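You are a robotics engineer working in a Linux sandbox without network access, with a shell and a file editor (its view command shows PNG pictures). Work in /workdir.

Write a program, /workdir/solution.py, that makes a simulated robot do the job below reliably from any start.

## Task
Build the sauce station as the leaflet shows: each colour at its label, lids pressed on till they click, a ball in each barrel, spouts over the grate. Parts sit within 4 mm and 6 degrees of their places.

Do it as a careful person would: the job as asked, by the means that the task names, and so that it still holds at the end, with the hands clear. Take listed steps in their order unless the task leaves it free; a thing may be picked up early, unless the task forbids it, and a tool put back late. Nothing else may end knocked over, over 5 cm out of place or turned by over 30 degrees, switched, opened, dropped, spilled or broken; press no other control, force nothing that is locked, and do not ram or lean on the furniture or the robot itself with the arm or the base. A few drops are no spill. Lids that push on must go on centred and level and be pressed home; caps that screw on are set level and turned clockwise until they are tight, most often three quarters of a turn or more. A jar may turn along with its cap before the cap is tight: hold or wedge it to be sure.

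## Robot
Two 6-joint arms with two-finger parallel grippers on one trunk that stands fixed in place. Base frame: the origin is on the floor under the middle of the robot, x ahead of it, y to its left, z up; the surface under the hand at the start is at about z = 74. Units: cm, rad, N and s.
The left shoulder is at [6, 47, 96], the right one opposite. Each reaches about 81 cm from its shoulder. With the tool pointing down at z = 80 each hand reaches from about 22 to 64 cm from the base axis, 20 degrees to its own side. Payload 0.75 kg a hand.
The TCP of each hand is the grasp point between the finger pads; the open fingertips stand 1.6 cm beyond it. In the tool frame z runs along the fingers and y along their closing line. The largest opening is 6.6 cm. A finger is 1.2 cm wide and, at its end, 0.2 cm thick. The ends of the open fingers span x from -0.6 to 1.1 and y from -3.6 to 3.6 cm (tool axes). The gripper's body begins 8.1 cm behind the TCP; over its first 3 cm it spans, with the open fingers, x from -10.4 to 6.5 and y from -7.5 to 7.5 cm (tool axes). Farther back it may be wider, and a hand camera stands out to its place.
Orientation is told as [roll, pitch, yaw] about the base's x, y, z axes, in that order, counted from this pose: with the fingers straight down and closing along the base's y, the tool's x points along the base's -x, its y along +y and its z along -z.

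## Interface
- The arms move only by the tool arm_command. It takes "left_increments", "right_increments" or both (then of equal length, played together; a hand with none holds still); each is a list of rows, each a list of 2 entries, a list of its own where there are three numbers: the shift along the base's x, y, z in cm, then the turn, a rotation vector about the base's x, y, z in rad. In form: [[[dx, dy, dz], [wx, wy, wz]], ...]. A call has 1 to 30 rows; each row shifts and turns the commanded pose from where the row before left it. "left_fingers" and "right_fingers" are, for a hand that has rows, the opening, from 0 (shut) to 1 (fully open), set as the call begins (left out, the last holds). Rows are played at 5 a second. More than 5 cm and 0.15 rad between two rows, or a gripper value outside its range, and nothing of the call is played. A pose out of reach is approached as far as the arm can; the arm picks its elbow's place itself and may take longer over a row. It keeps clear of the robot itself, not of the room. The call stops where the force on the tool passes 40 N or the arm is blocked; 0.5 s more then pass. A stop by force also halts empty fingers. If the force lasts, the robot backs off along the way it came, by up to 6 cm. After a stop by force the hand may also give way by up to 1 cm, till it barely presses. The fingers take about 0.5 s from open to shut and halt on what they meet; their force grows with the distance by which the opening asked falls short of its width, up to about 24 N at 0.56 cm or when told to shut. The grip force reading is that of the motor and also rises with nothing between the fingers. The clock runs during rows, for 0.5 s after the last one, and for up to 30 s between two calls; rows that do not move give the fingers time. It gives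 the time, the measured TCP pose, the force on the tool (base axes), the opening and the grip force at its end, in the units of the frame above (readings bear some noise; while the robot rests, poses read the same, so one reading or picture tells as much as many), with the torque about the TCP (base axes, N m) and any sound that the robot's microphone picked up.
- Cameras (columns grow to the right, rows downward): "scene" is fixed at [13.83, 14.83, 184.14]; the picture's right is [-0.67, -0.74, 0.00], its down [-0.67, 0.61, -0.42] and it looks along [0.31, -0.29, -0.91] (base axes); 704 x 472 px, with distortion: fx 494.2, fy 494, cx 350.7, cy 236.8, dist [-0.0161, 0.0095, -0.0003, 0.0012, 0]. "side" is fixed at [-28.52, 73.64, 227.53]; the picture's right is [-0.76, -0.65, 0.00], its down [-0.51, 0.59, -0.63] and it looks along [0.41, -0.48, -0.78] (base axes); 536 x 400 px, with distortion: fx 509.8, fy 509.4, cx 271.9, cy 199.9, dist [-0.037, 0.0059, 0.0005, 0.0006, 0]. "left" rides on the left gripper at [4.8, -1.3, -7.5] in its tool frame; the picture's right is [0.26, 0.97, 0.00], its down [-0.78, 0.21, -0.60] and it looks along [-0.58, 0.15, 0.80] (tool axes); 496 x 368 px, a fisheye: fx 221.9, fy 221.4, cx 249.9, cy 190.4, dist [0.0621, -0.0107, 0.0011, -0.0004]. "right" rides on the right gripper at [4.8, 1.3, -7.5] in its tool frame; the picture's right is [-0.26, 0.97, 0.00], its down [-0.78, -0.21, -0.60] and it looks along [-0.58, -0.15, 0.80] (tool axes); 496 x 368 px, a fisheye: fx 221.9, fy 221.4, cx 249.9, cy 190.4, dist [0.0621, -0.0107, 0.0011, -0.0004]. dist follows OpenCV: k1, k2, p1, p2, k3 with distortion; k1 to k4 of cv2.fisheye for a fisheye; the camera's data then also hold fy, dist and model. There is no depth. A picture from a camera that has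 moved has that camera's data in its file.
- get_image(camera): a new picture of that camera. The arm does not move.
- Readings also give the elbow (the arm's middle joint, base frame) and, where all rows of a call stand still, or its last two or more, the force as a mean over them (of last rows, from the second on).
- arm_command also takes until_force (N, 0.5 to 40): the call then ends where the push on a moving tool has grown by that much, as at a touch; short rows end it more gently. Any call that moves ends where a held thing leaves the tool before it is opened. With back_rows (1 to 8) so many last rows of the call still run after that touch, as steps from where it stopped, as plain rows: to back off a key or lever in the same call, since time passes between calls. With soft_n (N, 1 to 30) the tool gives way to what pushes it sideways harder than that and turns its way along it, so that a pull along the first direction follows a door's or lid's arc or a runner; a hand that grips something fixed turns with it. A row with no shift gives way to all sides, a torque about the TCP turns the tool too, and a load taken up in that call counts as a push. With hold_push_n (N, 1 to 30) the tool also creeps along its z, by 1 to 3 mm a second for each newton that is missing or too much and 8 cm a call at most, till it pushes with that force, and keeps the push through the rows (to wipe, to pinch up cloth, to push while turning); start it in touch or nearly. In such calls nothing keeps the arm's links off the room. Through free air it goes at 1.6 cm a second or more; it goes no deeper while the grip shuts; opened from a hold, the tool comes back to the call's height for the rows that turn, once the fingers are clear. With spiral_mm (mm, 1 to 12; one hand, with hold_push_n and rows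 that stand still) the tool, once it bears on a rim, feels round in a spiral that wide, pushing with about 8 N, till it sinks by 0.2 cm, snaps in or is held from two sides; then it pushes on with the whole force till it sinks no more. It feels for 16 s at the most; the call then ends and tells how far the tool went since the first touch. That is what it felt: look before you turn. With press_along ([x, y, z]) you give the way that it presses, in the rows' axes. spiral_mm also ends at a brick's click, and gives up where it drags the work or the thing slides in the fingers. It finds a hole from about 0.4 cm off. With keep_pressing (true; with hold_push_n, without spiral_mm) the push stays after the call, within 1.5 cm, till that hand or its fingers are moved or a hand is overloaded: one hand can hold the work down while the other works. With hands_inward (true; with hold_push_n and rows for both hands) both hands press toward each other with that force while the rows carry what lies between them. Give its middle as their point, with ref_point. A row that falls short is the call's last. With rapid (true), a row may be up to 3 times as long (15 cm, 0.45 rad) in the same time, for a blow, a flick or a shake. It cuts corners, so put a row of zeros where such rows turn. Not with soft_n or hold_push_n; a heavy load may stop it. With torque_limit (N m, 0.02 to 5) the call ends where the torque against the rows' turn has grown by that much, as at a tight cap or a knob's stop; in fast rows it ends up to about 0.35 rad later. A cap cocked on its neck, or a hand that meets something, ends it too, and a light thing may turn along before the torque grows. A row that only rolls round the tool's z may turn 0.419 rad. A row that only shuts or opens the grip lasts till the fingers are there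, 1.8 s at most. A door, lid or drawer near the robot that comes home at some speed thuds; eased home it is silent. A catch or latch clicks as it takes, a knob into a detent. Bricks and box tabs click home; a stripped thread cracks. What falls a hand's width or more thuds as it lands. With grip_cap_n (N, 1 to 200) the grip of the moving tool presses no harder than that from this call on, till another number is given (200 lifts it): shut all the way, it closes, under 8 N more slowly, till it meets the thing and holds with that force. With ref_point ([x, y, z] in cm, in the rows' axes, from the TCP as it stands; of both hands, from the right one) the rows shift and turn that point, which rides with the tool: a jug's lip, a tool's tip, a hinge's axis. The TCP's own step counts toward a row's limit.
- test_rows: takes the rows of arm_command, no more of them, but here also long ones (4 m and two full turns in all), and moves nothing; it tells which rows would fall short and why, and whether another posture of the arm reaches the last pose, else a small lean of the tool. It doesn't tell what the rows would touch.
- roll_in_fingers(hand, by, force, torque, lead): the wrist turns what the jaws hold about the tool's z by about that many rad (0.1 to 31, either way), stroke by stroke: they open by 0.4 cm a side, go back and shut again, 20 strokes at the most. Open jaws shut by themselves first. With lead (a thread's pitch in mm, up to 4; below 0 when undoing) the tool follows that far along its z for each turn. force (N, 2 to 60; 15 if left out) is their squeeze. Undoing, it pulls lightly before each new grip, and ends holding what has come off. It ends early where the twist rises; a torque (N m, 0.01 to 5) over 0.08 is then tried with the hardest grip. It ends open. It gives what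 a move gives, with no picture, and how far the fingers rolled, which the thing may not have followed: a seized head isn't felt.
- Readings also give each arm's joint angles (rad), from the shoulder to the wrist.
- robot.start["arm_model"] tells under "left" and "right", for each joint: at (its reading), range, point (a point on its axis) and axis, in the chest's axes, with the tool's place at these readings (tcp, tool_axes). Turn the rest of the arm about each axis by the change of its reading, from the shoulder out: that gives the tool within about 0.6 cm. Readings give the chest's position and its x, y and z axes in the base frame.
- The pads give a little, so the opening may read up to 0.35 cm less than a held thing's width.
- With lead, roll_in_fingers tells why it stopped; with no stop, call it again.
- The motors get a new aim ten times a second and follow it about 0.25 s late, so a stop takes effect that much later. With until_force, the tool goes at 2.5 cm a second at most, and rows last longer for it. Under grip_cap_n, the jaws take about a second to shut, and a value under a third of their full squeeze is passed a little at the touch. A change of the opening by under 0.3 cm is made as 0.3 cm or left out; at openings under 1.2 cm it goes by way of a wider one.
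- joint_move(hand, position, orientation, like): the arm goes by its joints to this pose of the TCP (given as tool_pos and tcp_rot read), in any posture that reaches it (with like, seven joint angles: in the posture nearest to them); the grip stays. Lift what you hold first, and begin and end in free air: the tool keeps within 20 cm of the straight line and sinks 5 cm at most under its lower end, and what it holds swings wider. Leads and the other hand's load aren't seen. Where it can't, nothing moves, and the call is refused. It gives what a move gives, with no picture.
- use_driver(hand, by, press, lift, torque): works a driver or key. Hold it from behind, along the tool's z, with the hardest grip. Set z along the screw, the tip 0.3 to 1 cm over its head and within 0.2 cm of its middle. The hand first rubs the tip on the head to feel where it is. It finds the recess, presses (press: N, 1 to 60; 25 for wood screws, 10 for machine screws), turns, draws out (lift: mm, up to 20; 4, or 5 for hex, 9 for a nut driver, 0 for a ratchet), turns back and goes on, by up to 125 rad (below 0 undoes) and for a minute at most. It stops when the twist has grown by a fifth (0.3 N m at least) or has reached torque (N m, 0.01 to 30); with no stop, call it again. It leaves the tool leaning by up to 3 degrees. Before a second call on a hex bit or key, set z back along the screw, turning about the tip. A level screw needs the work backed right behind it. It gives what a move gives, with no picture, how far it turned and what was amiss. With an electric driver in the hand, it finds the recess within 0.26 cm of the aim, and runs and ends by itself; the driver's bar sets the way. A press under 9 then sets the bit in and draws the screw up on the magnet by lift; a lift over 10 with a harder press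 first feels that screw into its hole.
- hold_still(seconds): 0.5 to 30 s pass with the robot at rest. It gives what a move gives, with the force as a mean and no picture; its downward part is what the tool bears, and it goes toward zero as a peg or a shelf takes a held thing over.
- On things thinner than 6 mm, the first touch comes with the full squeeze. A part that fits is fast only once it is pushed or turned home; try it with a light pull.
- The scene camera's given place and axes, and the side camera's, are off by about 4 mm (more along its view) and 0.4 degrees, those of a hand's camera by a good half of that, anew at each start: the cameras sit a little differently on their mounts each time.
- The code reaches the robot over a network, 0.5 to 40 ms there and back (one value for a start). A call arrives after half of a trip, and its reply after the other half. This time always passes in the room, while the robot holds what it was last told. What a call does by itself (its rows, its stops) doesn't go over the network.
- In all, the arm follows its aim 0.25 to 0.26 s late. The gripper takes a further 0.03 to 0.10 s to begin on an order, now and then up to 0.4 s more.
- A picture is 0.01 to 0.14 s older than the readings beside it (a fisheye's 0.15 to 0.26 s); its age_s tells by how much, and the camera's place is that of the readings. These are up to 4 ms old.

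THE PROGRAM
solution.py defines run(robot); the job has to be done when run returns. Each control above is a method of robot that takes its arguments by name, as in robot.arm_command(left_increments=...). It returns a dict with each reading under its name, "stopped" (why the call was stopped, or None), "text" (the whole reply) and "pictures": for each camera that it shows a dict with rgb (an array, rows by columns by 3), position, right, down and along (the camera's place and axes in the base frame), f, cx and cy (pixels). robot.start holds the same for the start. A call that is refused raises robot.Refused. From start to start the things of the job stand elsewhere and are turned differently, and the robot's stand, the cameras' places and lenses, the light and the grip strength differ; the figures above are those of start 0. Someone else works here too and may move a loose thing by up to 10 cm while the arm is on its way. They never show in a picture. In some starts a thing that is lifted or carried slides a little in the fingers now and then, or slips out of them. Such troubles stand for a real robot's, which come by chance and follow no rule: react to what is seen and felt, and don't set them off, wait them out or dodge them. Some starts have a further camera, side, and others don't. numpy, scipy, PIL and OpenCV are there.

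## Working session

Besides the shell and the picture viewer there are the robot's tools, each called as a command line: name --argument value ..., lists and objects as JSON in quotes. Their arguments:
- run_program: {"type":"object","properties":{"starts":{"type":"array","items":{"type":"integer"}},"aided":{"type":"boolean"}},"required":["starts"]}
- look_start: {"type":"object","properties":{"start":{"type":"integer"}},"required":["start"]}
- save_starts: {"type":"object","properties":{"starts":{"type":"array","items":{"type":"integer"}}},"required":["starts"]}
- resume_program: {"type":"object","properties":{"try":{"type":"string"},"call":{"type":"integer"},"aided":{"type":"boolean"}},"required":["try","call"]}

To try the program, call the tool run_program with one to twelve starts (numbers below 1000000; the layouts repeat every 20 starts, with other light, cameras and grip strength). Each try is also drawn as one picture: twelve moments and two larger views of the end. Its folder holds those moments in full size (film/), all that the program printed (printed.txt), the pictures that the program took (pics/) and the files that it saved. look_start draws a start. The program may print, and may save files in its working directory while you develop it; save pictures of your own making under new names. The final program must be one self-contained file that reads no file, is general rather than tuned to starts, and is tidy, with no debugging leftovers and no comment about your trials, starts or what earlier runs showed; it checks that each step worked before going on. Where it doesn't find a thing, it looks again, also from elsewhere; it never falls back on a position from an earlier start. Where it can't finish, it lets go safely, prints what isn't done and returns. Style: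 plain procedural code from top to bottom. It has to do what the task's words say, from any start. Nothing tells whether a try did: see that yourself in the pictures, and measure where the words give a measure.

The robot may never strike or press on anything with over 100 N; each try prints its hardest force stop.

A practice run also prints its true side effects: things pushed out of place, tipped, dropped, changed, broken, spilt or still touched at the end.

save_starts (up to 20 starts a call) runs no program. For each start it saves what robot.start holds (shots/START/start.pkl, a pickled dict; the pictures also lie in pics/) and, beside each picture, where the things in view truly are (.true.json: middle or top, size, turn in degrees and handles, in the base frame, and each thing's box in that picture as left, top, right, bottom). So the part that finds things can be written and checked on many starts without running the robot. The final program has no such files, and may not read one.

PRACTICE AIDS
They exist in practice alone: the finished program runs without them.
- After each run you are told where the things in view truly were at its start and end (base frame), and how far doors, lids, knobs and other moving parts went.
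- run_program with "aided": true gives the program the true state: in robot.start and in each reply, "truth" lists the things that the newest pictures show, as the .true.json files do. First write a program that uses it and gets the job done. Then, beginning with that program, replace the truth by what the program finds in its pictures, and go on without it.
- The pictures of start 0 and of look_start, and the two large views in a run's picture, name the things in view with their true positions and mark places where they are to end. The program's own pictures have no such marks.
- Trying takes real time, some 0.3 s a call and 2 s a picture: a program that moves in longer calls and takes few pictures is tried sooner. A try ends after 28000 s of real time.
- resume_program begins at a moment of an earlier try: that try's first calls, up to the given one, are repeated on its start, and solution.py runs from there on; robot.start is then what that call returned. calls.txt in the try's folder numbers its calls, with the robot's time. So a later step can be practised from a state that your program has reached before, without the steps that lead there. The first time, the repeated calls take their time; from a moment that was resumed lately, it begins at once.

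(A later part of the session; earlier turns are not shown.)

run_program --starts '[245,242,246,249,253,244,247,248,255,258,240,241]'

```text
start 245: the program ran to its end; ended at 1426 s after 816 calls; force stops 0; side effects: none; picture: runs/025_start245/film.png
truly, at the start (base frame, cm): sauce station middle [57.2, -2.6, 77.3], turned -90.0 degrees; brown sauce jar middle [66.8, 18.2, 79.4], turned -89.0 degrees; pump barrel middle [55.0, -21.5, 80.4], turned -88.0 degrees; valve ball middle [47.5, 33.6, 75.2], turned -89.0 degrees; pump spring middle [47.6, -22.2, 76.6], turned -88.0 degrees; brown plunger middle [66.0, -34.4, 79.1], turned -88.0 degrees; yellow sauce jar middle [66.5, 35.6, 79.4], turned -89.0 degrees; pump barrel middle [55.2, -28.1, 80.4], turned -88.0 degrees; valve ball middle [47.7, 26.6, 75.2], turned -89.0 degrees; pump spring middle [47.7, -28.6, 76.6], turned -88.0 degrees; yellow plunger middle [65.7, -21.2, 79.1], turned -88.0 degrees; red sauce jar middle [66.7, 26.9, 79.4], turned -89.0 degrees; pump barrel middle [55.4, -34.7, 80.4], turned -88.0 degrees; valve ball middle [47.8, 19.6, 75.2], turned -89.0 degrees; pump spring middle [47.9, -35.0, 76.6], turned -88.0 degrees; red plunger middle [65.8, -27.8, 79.1], turned -88.0 degrees
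truly, at the end (base frame, cm): sauce station middle [46.4, -3.2, 77.3], turned -88.0 degrees; brown sauce jar middle [49.2, 5.6, 80.2], turned -110.0 degrees; pump barrel middle [49.6, -3.1, 82.4], turned -77.0 degrees; valve ball middle [49.3, 5.6, 78.4], turned -116.0 degrees; pump spring middle [49.4, 5.7, 88.8], turned -114.0 degrees; brown plunger middle [46.3, 5.4, 88.3], turned -86.0 degrees; yellow sauce jar middle [49.6, -3.0, 80.2], turned -129.0 degrees; pump barrel middle [49.3, 5.6, 82.4], turned -28.0 degrees; valve ball middle [49.6, -3.0, 78.4], turned -103.0 degrees; pump spring middle [49.6, -3.1, 88.9], turned -99.0 degrees; yellow plunger middle [46.5, -3.2, 88.4], turned -88.0 degrees; red sauce jar middle [49.9, -11.7, 80.2], turned -138.0 degrees; pump barrel middle [50.0, -11.7, 82.4], turned -59.0 degrees; valve ball middle [50.0, -11.8, 78.4], turned -130.0 degrees; pump spring middle [50.0, -11.7, 88.9], turned -63.0 degrees; red plunger middle [47.0, -11.8, 88.4], turned -88.0 degrees
The sauce station is built.

start 242: the program ran to its end; ended at 1760 s after 974 calls; force stops 0; side effects: none; picture: runs/025_start242/film.png
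truly, at the start (base frame, cm): sauce station middle [54.0, -8.5, 77.3], turned -150.0 degrees; brown sauce jar middle [58.8, 12.5, 79.4], turned -90.0 degrees; pump barrel middle [49.0, -27.3, 80.4], turned -92.0 degrees; valve ball middle [39.8, 28.2, 75.2], turned -90.0 degrees; pump spring middle [41.5, -27.5, 76.6], turned -92.0 degrees; brown plunger middle [59.2, -40.8, 79.1], turned -92.0 degrees; yellow sauce jar middle [58.8, 29.9, 79.4], turned -90.0 degrees; pump barrel middle [48.8, -33.9, 80.4], turned -92.0 degrees; valve ball middle [39.8, 21.2, 75.2], turned -90.0 degrees; pump spring middle [41.3, -33.9, 76.6], turned -92.0 degrees; yellow plunger middle [59.6, -27.7, 79.1], turned -92.0 degrees; red sauce jar middle [58.8, 21.2, 79.4], turned -90.0 degrees; pump barrel middle [48.5, -40.5, 80.4], turned -92.0 degrees; valve ball middle [39.8, 14.2, 75.2], turned -90.0 degrees; pump spring middle [41.1, -40.3, 76.6], turned -92.0 degrees; red plunger middle [59.4, -34.2, 79.1], turned -92.0 degrees
truly, at the end (base frame, cm): sauce station middle [48.9, -7.9, 77.3], turned -142.0 degrees; brown sauce jar middle [57.7, -5.2, 80.2], turned -142.0 degrees; pump barrel middle [44.1, -15.7, 82.4], turned -83.0 degrees; valve ball middle [50.9, -10.5, 78.4], turned -117.0 degrees; pump spring middle [57.6, -5.2, 88.9], turned -129.0 degrees; brown plunger middle [55.7, -3.0, 88.4], turned -136.0 degrees; yellow sauce jar middle [50.9, -10.4, 80.2], turned -162.0 degrees; pump barrel middle [50.9, -10.4, 82.4], turned -73.0 degrees; valve ball middle [57.7, -5.1, 78.4], turned -102.0 degrees; pump spring middle [50.9, -10.4, 88.9], turned -93.0 degrees; yellow plunger middle [48.9, -8.0, 88.4], turned -141.0 degrees; red sauce jar middle [44.1, -15.7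, 80.2], turned -163.0 degrees; pump barrel middle [57.7, -5.2, 82.4], turned -101.0 degrees; valve ball middle [44.1, -15.8, 78.4], turned -126.0 degrees; pump spring middle [44.1, -15.7, 88.9], turned -67.0 degrees; red plunger middle [42.1, -13.3, 88.4], turned -142.0 degrees
The sauce station is built.

start 246: the program ran to its end; ended at 1364 s after 739 calls; force stops 0; side effects: none; picture: runs/025_start246/film.png
truly, at the start (base frame, cm): sauce station middle [48.7, -9.1, 77.3], turned -86.0 degrees; brown sauce jar middle [59.0, 11.9, 79.4], turned -95.0 degrees; pump barrel middle [49.5, -30.2, 80.4], turned -96.0 degrees; valve ball middle [41.3, 29.0, 75.2], turned -95.0 degrees; pump spring middle [42.0, -29.9, 76.6], turned -96.0 degrees; brown plunger middle [58.8, -44.4, 79.1], turned -96.0 degrees; yellow sauce jar middle [60.3, 29.2, 79.4], turned -95.0 degrees; pump barrel middle [48.9, -36.7, 80.4], turned -96.0 degrees; valve ball middle [40.7, 22.1, 75.2], turned -95.0 degrees; pump spring middle [41.4, -36.3, 76.6], turned -96.0 degrees; yellow plunger middle [60.1, -31.2, 79.1], turned -96.0 degrees; red sauce jar middle [59.7, 20.6, 79.4], turned -95.0 degrees; pump barrel middle [48.2, -43.3, 80.4], turned -96.0 degrees; valve ball middle [40.2, 15.1, 75.2], turned -95.0 degrees; pump spring middle [40.8, -42.7, 76.6], turned -96.0 degrees; red plunger middle [59.5, -37.8, 79.1], turned -96.0 degrees
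truly, at the end (base frame, cm): sauce station middle [42.0, -6.8, 77.3], turned -89.0 degrees; brown sauce jar middle [45.1, 1.9, 80.2], turned -110.0 degrees; pump barrel middle [45.4, -15.3, 82.5], turned -80.0 degrees; pump spring middle [45.2, 1.9, 88.9], turned -117.0 degrees; brown plunger middle [42.1, 1.8, 88.4], turned -89.0 degrees; yellow sauce jar middle [45.3, -6.7, 80.2], turned -159.0 degrees; pump barrel middle [45.2, 1.9, 82.4], turned -88.0 degrees; pump spring middle [45.2, -6.6, 88.9], turned -79.0 degrees; yellow plunger middle [42.2, -6.7, 88.4], turned -89.0 degrees; red sauce jar middle [45.4, -15.3, 80.2], turned -149.0 degrees; pump barrel middle [45.2, -6.6, 82.4], turned -61.0 degrees; pump spring middle [45.4, -15.3, 89.0], turned -61.0 degrees; red plunger middle [42.3, -15.3, 88.5], turned -89.0 degrees; drip grate middle [37.3, -6.9, 76.1], turned 91.0 degrees; brown pump lid middle [45.1, 1.9, 85.4], turned 72.0 degrees; yellow pump lid middle [45.3, -6.7, 85.4], turned 101.0 degrees
The sauce station is built.

start 249: the program ran to its end; ended at 1930 s after 1024 calls; force stops 0; side effects: none; picture: runs/025_start249/film.png
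truly, at the start (base frame, cm): sauce station middle [41.9, -14.2, 77.3], turned 166.0 degrees; brown sauce jar middle [51.0, 6.3, 79.4], turned -95.0 degrees; pump barrel middle [40.0, -33.1, 80.4], turned -90.0 degrees; valve ball middle [33.3, 23.5, 75.2], turned -95.0 degrees; pump spring middle [32.5, -33.6, 76.6], turned -90.0 degrees; brown plunger middle [50.6, -46.4, 79.1], turned -90.0 degrees; yellow sauce jar middle [52.4, 23.7, 79.4], turned -95.0 degrees; pump barrel middle [40.0, -39.7, 80.4], turned -90.0 degrees; valve ball middle [32.7, 16.5, 75.2], turned -95.0 degrees; pump spring middle [32.5, -40.0, 76.6], turned -90.0 degrees; yellow plunger middle [50.7, -33.2, 79.1], turned -90.0 degrees; red sauce jar middle [51.7, 15.0, 79.4], turned -95.0 degrees; pump barrel middle [36.9, -46.0, 80.4], turned -93.0 degrees; valve ball middle [32.2, 9.5, 75.2], turned -95.0 degrees; pump spring middle [32.4, -46.4, 76.6], turned -90.0 degrees; red plunger middle [50.6, -39.8, 79.1], turned -90.0 degrees
truly, at the end (base frame, cm): sauce station middle [43.0, -7.8, 77.3], turned -4.0 degrees; brown sauce jar middle [34.7, -4.1, 80.2], turned -113.0 degrees; pump barrel middle [43.1, -4.8, 82.5], turned -63.0 degrees; valve ball middle [34.6, -4.1, 78.4], turned -113.0 degrees; pump spring middle [51.8, -5.3, 89.0], turned -17.0 degrees; brown plunger middle [34.4, -7.2, 88.4], turned -4.0 degrees; yellow sauce jar middle [43.2, -4.7, 80.2], turned -125.0 degrees; pump barrel middle [51.8, -5.3, 82.5], turned -32.0 degrees; valve ball middle [43.1, -4.9, 78.5], turned -111.0 degrees; pump spring middle [43.1, -4.7, 89.0], turned -72.0 degrees; yellow plunger middle [42.9, -7.7, 88.5], turned -4.0 degrees; red sauce jar middle [51.8, -5.3, 80.2], turned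 -74.0 degrees; pump barrel middle [34.6, -4.2, 82.4], turned -37.0 degrees; valve ball middle [51.8, -5.4, 78.5], turned -96.0 degrees; pump spring middle [34.6, -4.2, 88.9], turned -34.0 degrees; red plunger middle [51.5, -8.4, 88.5], turned -4.0 degrees
The sauce station is built.

start 253: the program ran to its end; ended at 1756 s after 935 calls; force stops 1, the hardest at 40 N; side effects: none; picture: runs/025_start253/film.png
truly, at the start (base frame, cm): sauce station middle [42.3, -17.1, 77.3], turned 167.0 degrees; brown sauce jar middle [50.5, 6.8, 79.4], turned -90.0 degrees; pump barrel middle [35.4, -36.2, 80.4], turned -86.0 degrees; valve ball middle [31.4, 22.4, 75.2], turned -90.0 degrees; pump spring middle [27.9, -37.3, 76.6], turned -86.0 degrees; brown plunger middle [47.0, -48.6, 79.1], turned -86.0 degrees; yellow sauce jar middle [50.4, 24.2, 79.4], turned -90.0 degrees; pump barrel middle [35.9, -42.8, 80.4], turned -86.0 degrees; valve ball middle [31.5, 15.4, 75.2], turned -90.0 degrees; pump spring middle [28.4, -43.7, 76.6], turned -86.0 degrees; yellow plunger middle [46.0, -35.4, 79.1], turned -86.0 degrees; red sauce jar middle [50.5, 15.5, 79.4], turned -90.0 degrees; pump barrel middle [36.4, -49.4, 80.4], turned -86.0 degrees; valve ball middle [31.5, 8.4, 75.2], turned -90.0 degrees; pump spring middle [28.9, -50.1, 76.6], turned -86.0 degrees; red plunger middle [46.5, -42.0, 79.1], turned -86.0 degrees
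truly, at the end (base frame, cm): sauce station middle [43.3, -7.5, 77.3], turned 1.0 degrees; brown sauce jar middle [34.7, -4.4, 80.2], turned -110.0 degrees; pump barrel middle [34.7, -4.5, 82.4], turned -57.0 degrees; valve ball middle [43.3, -4.3, 78.4], turned -94.0 degrees; pump spring middle [51.9, -4.2, 89.0], turned -128.0 degrees; brown plunger middle [34.8, -7.5, 88.4], turned 1.0 degrees; yellow sauce jar middle [43.3, -4.3, 80.2], turned -139.0 degrees; pump barrel middle [51.9, -4.2, 82.5], turned -14.0 degrees; valve ball middle [51.8, -4.1, 78.5], turned -99.0 degrees; pump spring middle [34.8, -4.4, 88.9], turned -47.0 degrees; yellow plunger middle [43.3, -7.3, 88.4], turned 1.0 degrees; red sauce jar middle [51.9, -4.3, 80.2], turned -67.0 degrees; pump barrel middle [43.3, -4.3, 82.4], turned -27.0 degrees; valve ball middle [34.7, -4.6, 78.4], turned -109.0 degrees; pump spring middle [43.3, -4.3, 88.9], turned -21.0 degrees; red plunger middle [51.9, -7.2, 88.5], turned -1.0 degrees
The sauce station is built.

start 244: the program ran to its end; ended at 1569 s after 867 calls; force stops 0; side effects: none; picture: runs/025_start244/film.png
truly, at the start (base frame, cm): sauce station middle [56.3, -4.6, 77.3], turned 91.0 degrees; brown sauce jar middle [61.9, 17.9, 79.4], turned -89.0 degrees; pump barrel middle [48.0, -26.2, 80.4], turned -95.0 degrees; valve ball middle [42.7, 33.4, 75.2], turned -89.0 degrees; pump spring middle [40.5, -26.0, 76.6], turned -95.0 degrees; brown plunger middle [57.3, -40.3, 79.1], turned -95.0 degrees; yellow sauce jar middle [61.7, 35.3, 79.4], turned -89.0 degrees; pump barrel middle [47.4, -32.8, 80.4], turned -95.0 degrees; valve ball middle [42.8, 26.4, 75.2], turned -89.0 degrees; pump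 spring middle [39.9, -32.4, 76.6], turned -95.0 degrees; yellow plunger middle [58.5, -27.2, 79.1], turned -95.0 degrees; red sauce jar middle [61.8, 26.6, 79.4], turned -89.0 degrees; pump barrel middle [46.8, -39.3, 80.4], turned -95.0 degrees; valve ball middle [42.9, 19.4, 75.2], turned -89.0 degrees; pump spring middle [39.3, -38.8, 76.6], turned -95.0 degrees; red plunger middle [57.9, -33.8, 79.1], turned -95.0 degrees
truly, at the end (base frame, cm): sauce station middle [46.0, -3.5, 77.3], turned 0.0 degrees; brown sauce jar middle [37.5, -0.3, 80.2], turned -120.0 degrees; pump barrel middle [46.2, -0.4, 82.4], turned -59.0 degrees; valve ball middle [37.5, -0.3, 78.4], turned -122.0 degrees; pump spring middle [54.8, -0.5, 89.0], turned -129.0 degrees; brown plunger middle [37.6, -3.4, 88.4], turned 0.0 degrees; yellow sauce jar middle [46.1, -0.3, 80.2], turned -131.0 degrees; pump barrel middle [54.7, -0.4, 82.5], turned -39.0 degrees; valve ball middle [46.2, -0.4, 78.4], turned -107.0 degrees; pump spring middle [46.2, -0.4, 88.9], turned -31.0 degrees; yellow plunger middle [46.1, -3.3, 88.4], turned -1.0 degrees; red sauce jar middle [54.7, -0.4, 80.2], turned -60.0 degrees; pump barrel middle [37.5, -0.3, 82.4], turned -49.0 degrees; valve ball middle [54.8, -0.5, 78.5], turned -89.0 degrees; pump spring middle [37.6, -0.3, 88.9], turned -56.0 degrees; red plunger middle [54.7, -3.5, 88.5], turned 0.0 degrees
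The sauce station is built.

start 247: the program ran to its end; ended at 1660 s after 904 calls; force stops 0; side effects: none; picture: runs/025_start247/film.png
truly, at the start (base frame, cm): sauce station middle [50.2, -3.7, 77.3], turned 139.0 degrees; brown sauce jar middle [53.8, 17.5, 79.4], turned -90.0 degrees; pump barrel middle [46.1, -24.9, 80.4], turned -90.0 degrees; valve ball middle [34.8, 33.2, 75.2], turned -90.0 degrees; pump spring middle [38.6, -25.4, 76.6], turned -90.0 degrees; brown plunger middle [56.8, -38.0, 79.1], turned -90.0 degrees; yellow sauce jar middle [53.8, 34.9, 79.4], turned -90.0 degrees; pump barrel middle [46.1, -31.5, 80.4], turned -90.0 degrees; valve ball middle [34.8, 26.2, 75.2], turned -90.0 degrees; pump spring middle [38.6, -31.8, 76.6], turned -90.0 degrees; yellow plunger middle [56.7, -24.8, 79.1], turned -90.0 degrees; red sauce jar middle [53.8, 26.2, 79.4], turned -90.0 degrees; pump barrel middle [46.1, -38.1, 80.4], turned -90.0 degrees; valve ball middle [34.8, 19.2, 75.2], turned -90.0 degrees; pump spring middle [38.6, -38.2, 76.6], turned -90.0 degrees; red plunger middle [56.8, -31.4, 79.1], turned -90.0 degrees
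truly, at the end (base frame, cm): sauce station middle [38.5, -3.2, 77.3], turned -83.0 degrees; brown sauce jar middle [40.5, 5.7, 80.2], turned -111.0 degrees; pump barrel middle [41.7, -2.8, 82.4], turned -73.0 degrees; pump spring middle [40.5, 5.6, 88.9], turned -110.0 degrees; brown plunger middle [37.6, 5.2, 88.4], turned -82.0 degrees; yellow sauce jar middle [41.7, -2.7, 80.2], turned -122.0 degrees; pump barrel middle [40.6, 5.7, 82.4], turned -21.0 degrees; pump spring middle [41.6, -2.8, 88.9], turned -78.0 degrees; yellow plunger middle [38.6, -3.3, 88.4], turned -82.0 degrees; red sauce jar middle [42.8, -11.3, 80.2], turned -82.0 degrees; pump barrel middle [42.8, -11.4, 82.4], turned -53.0 degrees; pump spring middle [42.9, -11.4, 88.8], turned -58.0 degrees; red plunger middle [39.8, -11.8, 88.3], turned -82.0 degrees; drip grate middle [33.8, -3.9, 76.1], turned 97.0 degrees; brown pump lid middle [40.5, 5.7, 85.4], turned -119.0 degrees; yellow pump lid middle [41.7, -2.7, 85.4], turned 97.0 degrees
The sauce station is built.

start 248: the program ran to its end; ended at 1379 s after 792 calls; force stops 0; side effects: none; picture: runs/025_start248/film.png
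truly, at the start (base frame, cm): sauce station middle [46.7, -3.8, 77.3], turned -89.0 degrees; brown sauce jar middle [54.3, 16.9, 79.4], turned -89.0 degrees; pump barrel middle [42.3, -26.5, 80.4], turned -94.0 degrees; valve ball middle [35.0, 32.3, 75.2], turned -89.0 degrees; pump spring middle [34.8, -26.5, 76.6], turned -94.0 degrees; brown plunger middle [52.1, -40.4, 79.1], turned -94.0 degrees; yellow sauce jar middle [54.0, 34.3, 79.4], turned -89.0 degrees; pump barrel middle [41.9, -33.1, 80.4], turned -94.0 degrees; valve ball middle [35.1, 25.3, 75.2], turned -89.0 degrees; pump spring middle [34.4, -32.9, 76.6], turned -94.0 degrees; yellow plunger middle [53.0, -27.2, 79.1], turned -94.0 degrees; red sauce jar middle [54.1, 25.6, 79.4], turned -89.0 degrees; pump barrel middle [41.5, -39.7, 80.4], turned -94.0 degrees; valve ball middle [35.2, 18.3, 75.2], turned -89.0 degrees; pump spring middle [34.0, -39.3, 76.6], turned -94.0 degrees; red plunger middle [52.5, -33.8, 79.1], turned -94.0 degrees
truly, at the end (base frame, cm): sauce station middle [36.2, -3.9, 77.3], turned -89.0 degrees; brown sauce jar middle [39.4, 4.8, 80.2], turned -110.0 degrees; pump barrel middle [39.5, -3.9, 82.4], turned -72.0 degrees; valve ball middle [39.3, 5.0, 78.4], turned -110.0 degrees; pump spring middle [39.4, 5.0, 88.9], turned -120.0 degrees; brown plunger middle [36.4, 4.9, 88.4], turned -88.0 degrees; yellow sauce jar middle [39.4, -3.9, 80.2], turned -138.0 degrees; pump barrel middle [39.4, 4.9, 82.4], turned -30.0 degrees; valve ball middle [39.6, -4.0, 78.4], turned -108.0 degrees; pump spring middle [39.6, -3.9, 88.8], turned -149.0 degrees; yellow plunger middle [36.4, -3.9, 88.3], turned -91.0 degrees; red sauce jar middle [39.5, -12.5, 80.2],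 turned -79.0 degrees; pump barrel middle [39.5, -12.5, 82.4], turned -60.0 degrees; valve ball middle [39.5, -12.6, 78.4], turned -112.0 degrees; pump spring middle [39.4, -12.5, 88.9], turned -61.0 degrees; red plunger middle [36.4, -12.5, 88.4], turned -89.0 degrees
The sauce station is built.

start 255: the program ran to its end; ended at 1492 s after 817 calls; force stops 0; side effects: none; picture: runs/025_start255/film.png
truly, at the start (base frame, cm): sauce station middle [50.1, -3.6, 77.3], turned 161.0 degrees; brown sauce jar middle [57.6, 17.4, 79.4], turned -86.0 degrees; pump barrel middle [43.9, -25.6, 80.4], turned -92.0 degrees; valve ball middle [37.5, 31.5, 75.2], turned -86.0 degrees; pump spring middle [36.4, -25.9, 76.6], turned -92.0 degrees; brown plunger middle [54.0, -39.2, 79.1], turned -92.0 degrees; yellow sauce jar middle [56.3, 34.7, 79.4], turned -86.0 degrees; pump barrel middle [43.6, -32.2, 80.4], turned -92.0 degrees; valve ball middle [38.0, 24.6, 75.2], turned -86.0 degrees; pump spring middle [36.1, -32.2, 76.6], turned -92.0 degrees; yellow plunger middle [54.5, -26.0, 79.1], turned -92.0 degrees; red sauce jar middle [56.9, 26.0, 79.4], turned -86.0 degrees; pump barrel middle [43.4, -38.8, 80.4], turned -92.0 degrees; valve ball middle [38.5, 17.6, 75.2], turned -86.0 degrees; pump spring middle [35.9, -38.6, 76.6], turned -92.0 degrees; red plunger middle [54.2, -32.6, 79.1], turned -92.0 degrees
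truly, at the end (base frame, cm): sauce station middle [40.2, -4.1, 77.3], turned -83.0 degrees; brown sauce jar middle [42.3, 4.8, 80.2], turned -111.0 degrees; pump barrel middle [43.4, -3.8, 82.4], turned -72.0 degrees; valve ball middle [42.2, 4.6, 78.4], turned -101.0 degrees; pump spring middle [42.2, 4.7, 88.9], turned -112.0 degrees; brown plunger middle [39.2, 4.3, 88.4], turned -81.0 degrees; yellow sauce jar middle [43.4, -3.7, 80.2], turned -123.0 degrees; pump barrel middle [42.2, 4.7, 82.4], turned -81.0 degrees; valve ball middle [43.3, -3.8, 78.4], turned -107.0 degrees; pump spring middle [43.3, -3.9, 88.9], turned -73.0 degrees; yellow plunger middle [40.3, -4.2, 88.4], turned -83.0 degrees; red sauce jar middle [44.5, -12.3, 80.2], turned -82.0 degrees; pump barrel middle [44.4, -12.2, 82.5], turned -62.0 degrees; valve ball middle [44.5, -12.2, 78.5], turned -110.0 degrees; pump spring middle [44.4, -12.1, 89.0], turned -59.0 degrees; red plunger middle [41.4, -12.6, 88.5], turned -83.0 degrees
The sauce station is built.

start 258: the program ran to its end; ended at 1424 s after 795 calls; force stops 0; side effects: none; picture: runs/025_start258/film.png
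truly, at the start (base frame, cm): sauce station middle [45.2, -7.6, 77.3], turned 12.0 degrees; brown sauce jar middle [48.8, 12.5, 79.4], turned -90.0 degrees; pump barrel middle [38.5, -30.1, 80.4], turned -95.0 degrees; valve ball middle [29.8, 28.2, 75.2], turned -90.0 degrees; pump spring middle [31.0, -30.0, 76.6], turned -95.0 degrees; brown plunger middle [48.0, -44.1, 79.1], turned -95.0 degrees; yellow sauce jar middle [48.8, 29.9, 79.4], turned -90.0 degrees; pump barrel middle [38.0, -36.7, 80.4], turned -95.0 degrees; valve ball middle [29.8, 21.2, 75.2], turned -90.0 degrees; pump spring middle [30.5, -36.4, 76.6], turned -95.0 degrees; yellow plunger middle [49.1, -30.9, 79.1], turned -95.0 degrees; red sauce jar middle [48.8, 21.2, 79.4], turned -90.0 degrees; pump barrel middle [37.5, -43.3, 80.4], turned -95.0 degrees; valve ball middle [29.8, 14.2, 75.2], turned -90.0 degrees; pump spring middle [30.0, -42.8, 76.6], turned -95.0 degrees; red plunger middle [48.6, -37.5, 79.1], turned -95.0 degrees
truly, at the end (base frame, cm): sauce station middle [43.3, -3.9, 77.3], turned -6.0 degrees; brown sauce jar middle [35.0, 0.2, 80.2], turned -106.0 degrees; pump barrel middle [43.5, -0.8, 82.4], turned -77.0 degrees; pump spring middle [52.1, -1.4, 88.9], turned -132.0 degrees; brown plunger middle [34.8, -2.9, 88.4], turned -3.0 degrees; yellow sauce jar middle [43.6, -0.8, 80.2], turned -130.0 degrees; pump barrel middle [52.2, -1.5, 82.4], turned -106.0 degrees; pump spring middle [43.6, -0.8, 88.9], turned -116.0 degrees; yellow plunger middle [43.3, -3.8, 88.4], turned -6.0 degrees; red sauce jar middle [52.2, -1.6, 80.2], turned -67.0 degrees; pump barrel middle [35.0, 0.1, 82.4], turned -48.0 degrees; pump spring middle [35.0, 0.1, 88.9], turned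 -50.0 degrees; red plunger middle [51.9, -4.6, 88.4], turned -6.0 degrees; drip grate middle [42.7, -8.5, 76.1], turned -6.0 degrees; brown pump lid middle [35.0, 0.2, 85.4], turned 109.0 degrees; yellow pump lid middle [43.6, -0.8, 85.4], turned 90.0 degrees
The sauce station is built.

start 240: the program ran to its end; ended at 1386 s after 789 calls; force stops 0; side effects: none; picture: runs/025_start240/film.png
truly, at the start (base frame, cm): sauce station middle [50.4, -8.9, 77.3], turned -95.0 degrees; brown sauce jar middle [59.7, 12.4, 79.4], turned -93.0 degrees; pump barrel middle [44.5, -30.9, 80.4], turned -87.0 degrees; valve ball middle [41.5, 29.1, 75.2], turned -93.0 degrees; pump spring middle [37.0, -31.8, 76.6], turned -87.0 degrees; brown plunger middle [55.8, -43.6, 79.1], turned -87.0 degrees; yellow sauce jar middle [60.6, 29.8, 79.4], turned -93.0 degrees; pump barrel middle [44.8, -37.5, 80.4], turned -87.0 degrees; valve ball middle [41.2, 22.1, 75.2], turned -93.0 degrees; pump spring middle [37.4, -38.2, 76.6], turned -87.0 degrees; yellow plunger middle [55.1, -30.4, 79.1], turned -87.0 degrees; red sauce jar middle [60.1, 21.1, 79.4], turned -93.0 degrees; pump barrel middle [45.1, -44.1, 80.4], turned -87.0 degrees; valve ball middle [40.8, 15.1, 75.2], turned -93.0 degrees; pump spring middle [37.7, -44.5, 76.6], turned -87.0 degrees; red plunger middle [55.4, -37.0, 79.1], turned -87.0 degrees
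truly, at the end (base frame, cm): sauce station middle [40.1, -5.9, 77.3], turned -91.0 degrees; brown sauce jar middle [43.4, 2.6, 80.2], turned -112.0 degrees; pump barrel middle [43.2, -5.9, 82.4], turned -60.0 degrees; pump spring middle [43.4, 2.6, 88.9], turned -112.0 degrees; brown plunger middle [40.4, 2.7, 88.4], turned -90.0 degrees; yellow sauce jar middle [43.2, -5.9, 80.2], turned -136.0 degrees; pump barrel middle [43.5, 2.7, 82.4], turned -81.0 degrees; pump spring middle [43.3, -5.9, 88.9], turned -69.0 degrees; yellow plunger middle [40.2, -5.9, 88.4], turned -91.0 degrees; red sauce jar middle [43.2, -14.6, 80.2], turned -148.0 degrees; pump barrel middle [43.2, -14.6, 82.4], turned -51.0 degrees; pump spring middle [43.1, -14.6, 88.9], turned -52.0 degrees; red plunger middle [40.2, -14.5, 88.4], turned -90.0 degrees; drip grate middle [35.4, -5.8, 76.1], turned 89.0 degrees; brown pump lid middle [43.4, 2.6, 85.4], turned 71.0 degrees; yellow pump lid middle [43.2, -5.9, 85.4], turned 100.0 degrees
The sauce station is built.

start 241: the program ran to its end; ended at 1462 s after 822 calls; force stops 0; side effects: none; picture: runs/025_start241/film.png
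truly, at the start (base frame, cm): sauce station middle [43.6, -4.4, 77.3], turned -88.0 degrees; brown sauce jar middle [53.8, 17.5, 79.4], turned -90.0 degrees; pump barrel middle [40.7, -24.7, 80.4], turned -87.0 degrees; valve ball middle [34.8, 33.2, 75.2], turned -90.0 degrees; pump spring middle [33.2, -25.7, 76.6], turned -87.0 degrees; brown plunger middle [52.0, -37.3, 79.1], turned -87.0 degrees; yellow sauce jar middle [53.8, 34.9, 79.4], turned -90.0 degrees; pump barrel middle [41.0, -31.3, 80.4], turned -87.0 degrees; valve ball middle [34.8, 26.2, 75.2], turned -90.0 degrees; pump spring middle [33.5, -32.1, 76.6], turned -87.0 degrees; yellow plunger middle [51.3, -24.1, 79.1], turned -87.0 degrees; red sauce jar middle [53.8, 26.2, 79.4], turned -90.0 degrees; pump barrel middle [41.4, -37.9, 80.4], turned -87.0 degrees; valve ball middle [34.8, 19.2, 75.2], turned -90.0 degrees; pump spring middle [33.9, -38.4, 76.6], turned -87.0 degrees; red plunger middle [51.6, -30.7, 79.1], turned -87.0 degrees
truly, at the end (base frame, cm): sauce station middle [36.0, -2.2, 77.3], turned -86.0 degrees; brown sauce jar middle [38.6, 6.6, 80.2], turned -115.0 degrees; pump barrel middle [39.0, -2.1, 82.4], turned -67.0 degrees; valve ball middle [38.6, 6.3, 78.4], turned -93.0 degrees; pump spring middle [38.5, 6.4, 88.8], turned -107.0 degrees; brown plunger middle [35.5, 6.1, 88.3], turned -85.0 degrees; yellow sauce jar middle [39.1, -2.0, 80.2], turned -134.0 degrees; pump barrel middle [38.6, 6.4, 82.4], turned -75.0 degrees; valve ball middle [39.1, -2.1, 78.4], turned -107.0 degrees; pump spring middle [39.0, -2.0, 88.9], turned -60.0 degrees; yellow plunger middle [36.0, -2.2, 88.4], turned -86.0 degrees; red sauce jar middle [39.7, -10.6, 80.2], turned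 -76.0 degrees; pump barrel middle [39.8, -10.6, 82.4], turned -58.0 degrees; valve ball middle [39.8, -10.7, 78.4], turned -124.0 degrees; pump spring middle [39.9, -10.6, 88.8], turned -62.0 degrees; red plunger middle [36.8, -10.8, 88.3], turned -86.0 degrees
The sauce station is built.
```

```bash
cd /workdir && md5sum solution.py tmp/sol_025.py && ls runs/025_start242 runs/025_start242/film && ls runs/025_start242/pics | tail -12 && tail -30 runs/025_start242/calls.txt | cut -c1-200
```

```text
af0c8f0aaaa012fcb6779be7258cfbc7  solution.py
af0c8f0aaaa012fcb6779be7258cfbc7  tmp/sol_025.py
runs/025_start242:
calls.txt
film
film.png
pics
printed.txt
solution.py

runs/025_start242/film:
00_0s.png
01_52s.png
02_121s.png
03_189s.png
04_284s.png
05_428s.png
06_663s.png
07_792s.png
08_956s.png
09_1146s.png
10_1441s.png
11_1760s.png
990_right.json
990_right.png
992_left.json
992_left.png
995_left.json
995_left.png
996_right.json
996_right.png
998_left.json
998_left.png
999_right.json
999_right.png
945 1715.5 s arm_command
946 1715.5 s get_image
947 1718.2 s arm_command
948 1718.2 s get_image
949 1720.2 s arm_command
950 1722.1 s arm_command
951 1723.6 s arm_command
952 1723.6 s get_image
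953 1724.1 s get_image
954 1731.1 s arm_command
955 1733.4 s arm_command
956 1738.3 s arm_command
957 1738.3 s get_image
958 1738.7 s get_image
959 1738.9 s get_image
960 1740.4 s arm_command
961 1742.5 s arm_command
962 1742.5 s get_image
963 1742.9 s get_image
964 1743.1 s get_image
965 1744.7 s arm_command
966 1748.7 s arm_command
967 1748.7 s get_image
968 1749.1 s get_image
969 1749.3 s get_image
970 1750.8 s arm_command
971 1757.4 s arm_command
972 1758.1 s arm_command
973 1759.3 s arm_command
974 1760.4 s arm_command
```

View /workdir/runs/025_start242/film.png

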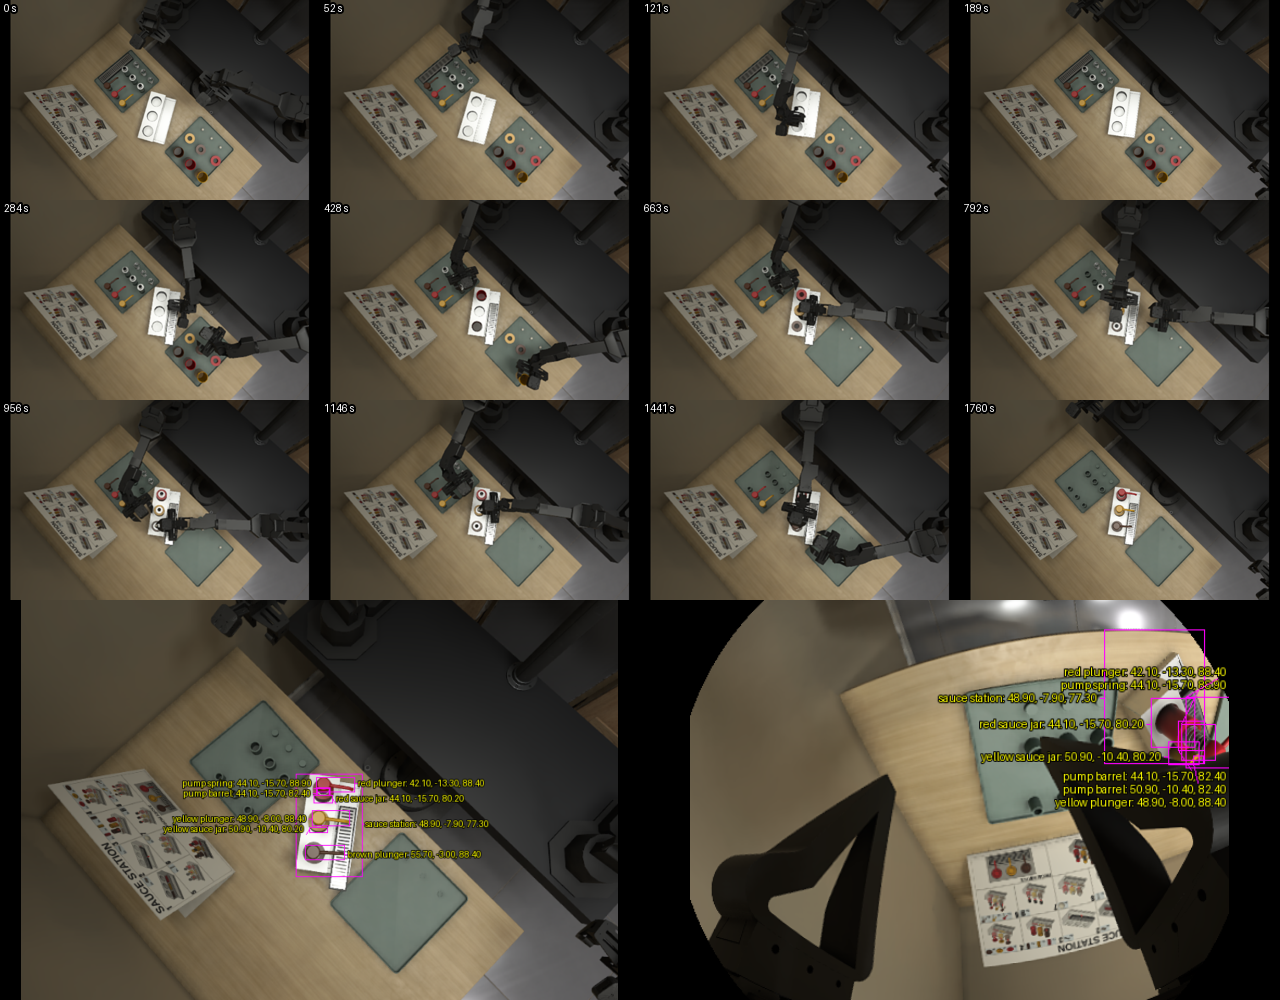

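```bash
cd /workdir && ls runs/025_start242/pics | grep png | sort -n | tail -30 | tr '\n' ' '; echo; cat dev/see.py | head -50; cat dev/harness.py; cat runs/025_start242/pics/999_right.json | head -c 600
```

```text
960_right.png 966_left.png 967_right.png 970_left.png 971_right.png 973_left.png 975_left.png 979_left.png 980_right.png 984_right.png 986_right.png 990_right.png 992_left.png 995_left.png 996_right.png 998_left.png 999_right.png 1001_left.png 1003_left.png 1007_left.png 1008_right.png 1012_right.png 1013_left.png 1014_right.png 1017_right.png 1018_left.png 1019_right.png 1022_right.png 1023_left.png 1024_right.png 
from tools import *
# see.py RUN cols size item...   item = call[:thing[:half cm[:z]]][+]   (+ draws the fitted edges)
def atcall(L,c):
    return [e for e in L['log'] if e['name']=='get_image' and e['call']>=c][0]
def tile(L,item,size):
    over=item.endswith('+'); p=item.rstrip('+').split(':'); e=atcall(L,int(p[0])); setstate(e['state']); v=picture(L,e)
    if over: v['report']=observe(v)
    own=NODES[v['camera']]['parent']; c=np.array([v['cx'],v['cy']]); h=184
    if len(p)>1:
        n=p[1].replace('_',' '); pt=apply(where(n),(0,0,float(p[3])) if len(p)>3 else middle_of(NODES[n]['kind'])); loc=apply(inverse(where(v['camera'])),pt)
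        c=project(v,loc); h=v['f']*(float(p[2]) if len(p)>2 else 6)/np.linalg.norm(loc)
    s=size/2/h; M=np.array([[s,0,size/2-s*c[0]],[0,s,size/2-s*c[1]]])
    im=cv2.warpAffine((255*(v['rgb'][...,::-1]/255.)**.75).astype(np.uint8),M,(size,size),flags=cv2.INTER_CUBIC)
    if over:
        for n,ed in visible_edges(v,things()).items():
            px,nr,w,_=edge_rows(v,relative(v,n)[0],*ed[:2]); off,wo=edge_offsets(v,px,nr,.7)
            for u,o,k in zip(px@M[:,:2].T+M[:,2],off,wo): cv2.circle(im,tuple(np.round(u*16).astype(int).tolist()),16,(0,255,0) if k>.1 and abs(o)<1.1 else (255,0,255),-1,cv2.LINE_AA,4)
    im=(im[::-1,::-1] if own else im).copy(); cv2.putText(im,f"{e['call']} {v['camera'][:1]}",(4,16),0,.55,(0,255,255),1); return im
if __name__=='__main__':
    Ls={}; run_=sys.argv[1]; ims=[]
    for it in sys.argv[4:]:
        if it[0]=='@': run_=it[1:]; continue
        if run_ not in Ls: Ls[run_]=loadrun(run_)
        ims.append(tile(Ls[run_],it,int(sys.argv[3])))
    sheet(ims,int(sys.argv[2]))


# ================================================================ development only
import pickle as _pickle, time as _time, traceback as _tb, copy as _copy
LOG = []
_T0 = _time.time()
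_main = run
_out = []
def _state():
    return _copy.deepcopy(dict(NODES=NODES, ARMS=ARMS, FILTER={"cov": FILTER["cov"].astype(np.float32)}, BUILT=BUILT, TAKEN_FROM=TAKEN_FROM, TRIED=TRIED, HUES={k: [np.median(v, 0)] for k, v in HUES.items()}))
def _resume(robot, folder, call):
    """State as it was before the picture `call`; resume with that call's number."""
    st = [e for e in _pickle.load(open(f"/workdir/runs/{folder}/log.pkl", "rb"))["log"] if e["call"] == call][0]["state"]
    for k, v in st.items(): globals()[k].clear(); (globals()[k].extend if k == "TRIED" else globals()[k].update)(v)
    FILTER["cov"] = FILTER["cov"].astype(float); _Proxy.calls = call
def note(*a):
    s = " ".join(np.array2string(np.asarray(x), precision=2, suppress_small=True, max_line_width=200) if isinstance(x, (np.ndarray, np.floating, float)) else str([None if y is None else round(float(y), 2) for y in x]) if isinstance(x, list) else str(x) for x in a)
    _out.append(f"[{_Proxy.calls}] {s}")
class _Proxy:
    calls = 0
    def __init__(self, robot): self._r = robot; self.start = robot.start; self.Refused = robot.Refused
    def __getattr__(self, name):
        f = getattr(self._r, name)
        def g(**kw):
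            st = _state() if name == "get_image" else {h: _copy.deepcopy(ARMS[h]) for h in ARMS}
            r = f(**kw); _Proxy.calls += 1
            keep = {k: v for k, v in r.items() if k != "pictures"}
            if name == "get_image": keep["pictures"] = {c: {k: v for k, v in p.items() if k != "rgb"} for c, p in r["pictures"].items()}
            LOG.append(dict(call=_Proxy.calls, name=name, args=kw, reply=keep, state=st))
            if r.get("stopped"): note("STOPPED", r["stopped"])
            return r
        return g
def run(robot):
    np.set_printoptions(precision=2, suppress=True, linewidth=200)
    try:
        _main(_Proxy(robot))
    except Exception:
        _out.append(_tb.format_exc()); print(_tb.format_exc()[-600:])
    _pickle.dump(dict(log=LOG, start={k: v for k, v in robot.start.items() if k != "pictures"}, end=_state()), open("log.pkl", "wb"))
    open("notes.txt", "w").write("\n".join(_out) + "\n")
    print("calls", _Proxy.calls, "real", round(_time.time() - _T0), "cpu", round(_time.process_time()))
{"position": [39.23, -10.14, 103.9], "right": [0.7708, 0.6254, 0.1217], "down": [0.3152, -0.5403, 0.7801], "along": [0.5537, -0.563, -0.6137], "f": 221.9, "cx": 249.9, "cy": 190.4, "fy": 221.4, "dist": [0.0621, -0.0107, 0.0011, -0.0004], "model": "fisheye", "age_s": 0.229}
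```

```bash
cd /workdir && cat > tmp/sh1.py <<'EOF'
import sys,cv2,numpy as np
d=sys.argv[1]; ims=[]
for n in sys.argv[3:]:
    im=cv2.imread(f'{d}/pics/{n}.png'); im=(255*(im/255.)**.75).astype(np.uint8)
    if 'scene' not in n: im=im[::-1,::-1].copy()
    im=cv2.resize(im,(496,368)); cv2.putText(im,n,(4,16),0,.55,(0,255,255),1); ims.append(im)
c=int(sys.argv[2])
while len(ims)%c: ims.append(np.zeros_like(ims[0]))
cv2.imwrite('tmp/a.png',np.vstack([np.hstack(ims[i:i+c]) for i in range(0,len(ims),c)]))
EOF
./py tmp/sh1.py runs/025_start242 3 1008_right 1012_right 1013_left 1014_right 1017_right 1019_right 1022_right 1023_left 1024_right
```

```text
(no output)
```

View /workdir/tmp/a.png

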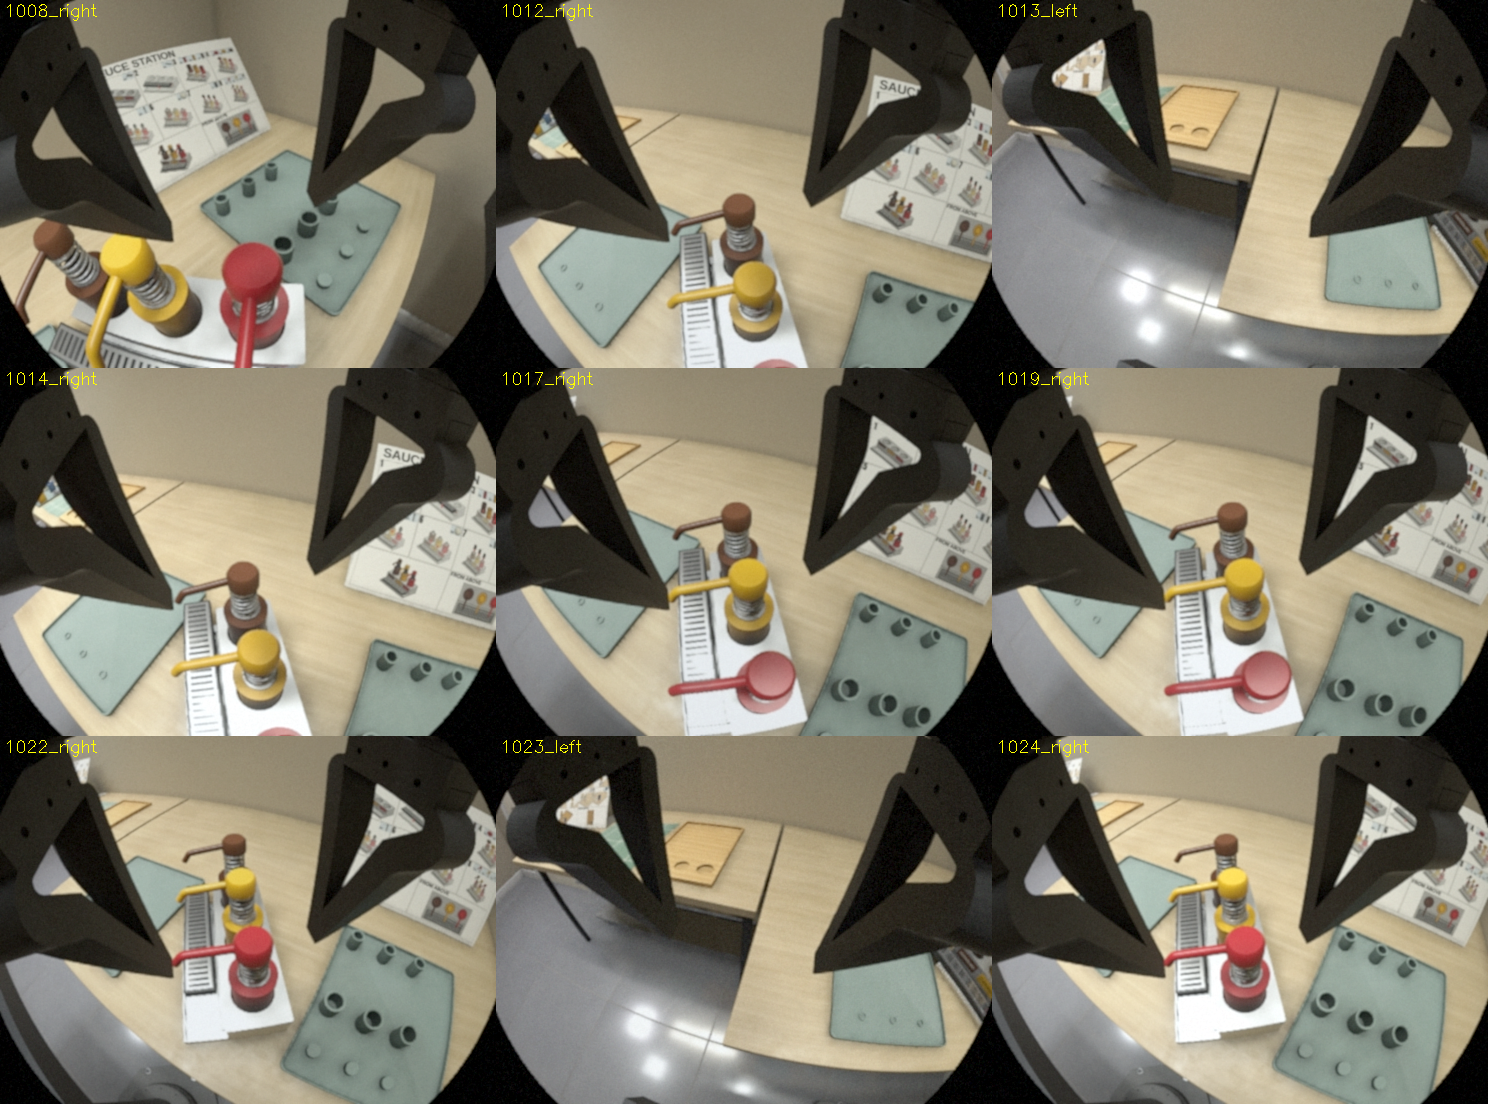

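```bash
cd /workdir && cat > tmp/sh2.py <<'EOF'
import sys,cv2,numpy as np,glob
d=sys.argv[1]; x0,y0,w=map(int,sys.argv[2:5]); ims=[]
fs=sorted(glob.glob(d+'/film/*.png'))
print(cv2.imread(fs[0]).shape)
for f in fs[3:]:
    im=cv2.imread(f)[y0:y0+w,x0:x0+w]; im=cv2.resize(im,(480,480),interpolation=cv2.INTER_CUBIC); cv2.putText(im,f.split('/')[-1],(4,16),0,.55,(0,255,255),1); ims.append(im)
cv2.imwrite('tmp/a.png',np.vstack([np.hstack(ims[i:i+3]) for i in range(0,9,3)]))
EOF
./py tmp/sh2.py runs/025_start242 280 180 180; ls runs/025_start242/pics | grep 'scene.png' | sort -n | tr '\n' ' '
```

```text
(400, 640, 3)
000_scene.png 008_scene.png 073_scene.png 078_scene.png 086_scene.png 094_scene.png 102_scene.png 110_scene.png 152_scene.png 259_scene.png 401_scene.png 502_scene.png 515_scene.png 574_scene.png 651_scene.png 758_scene.png 
```

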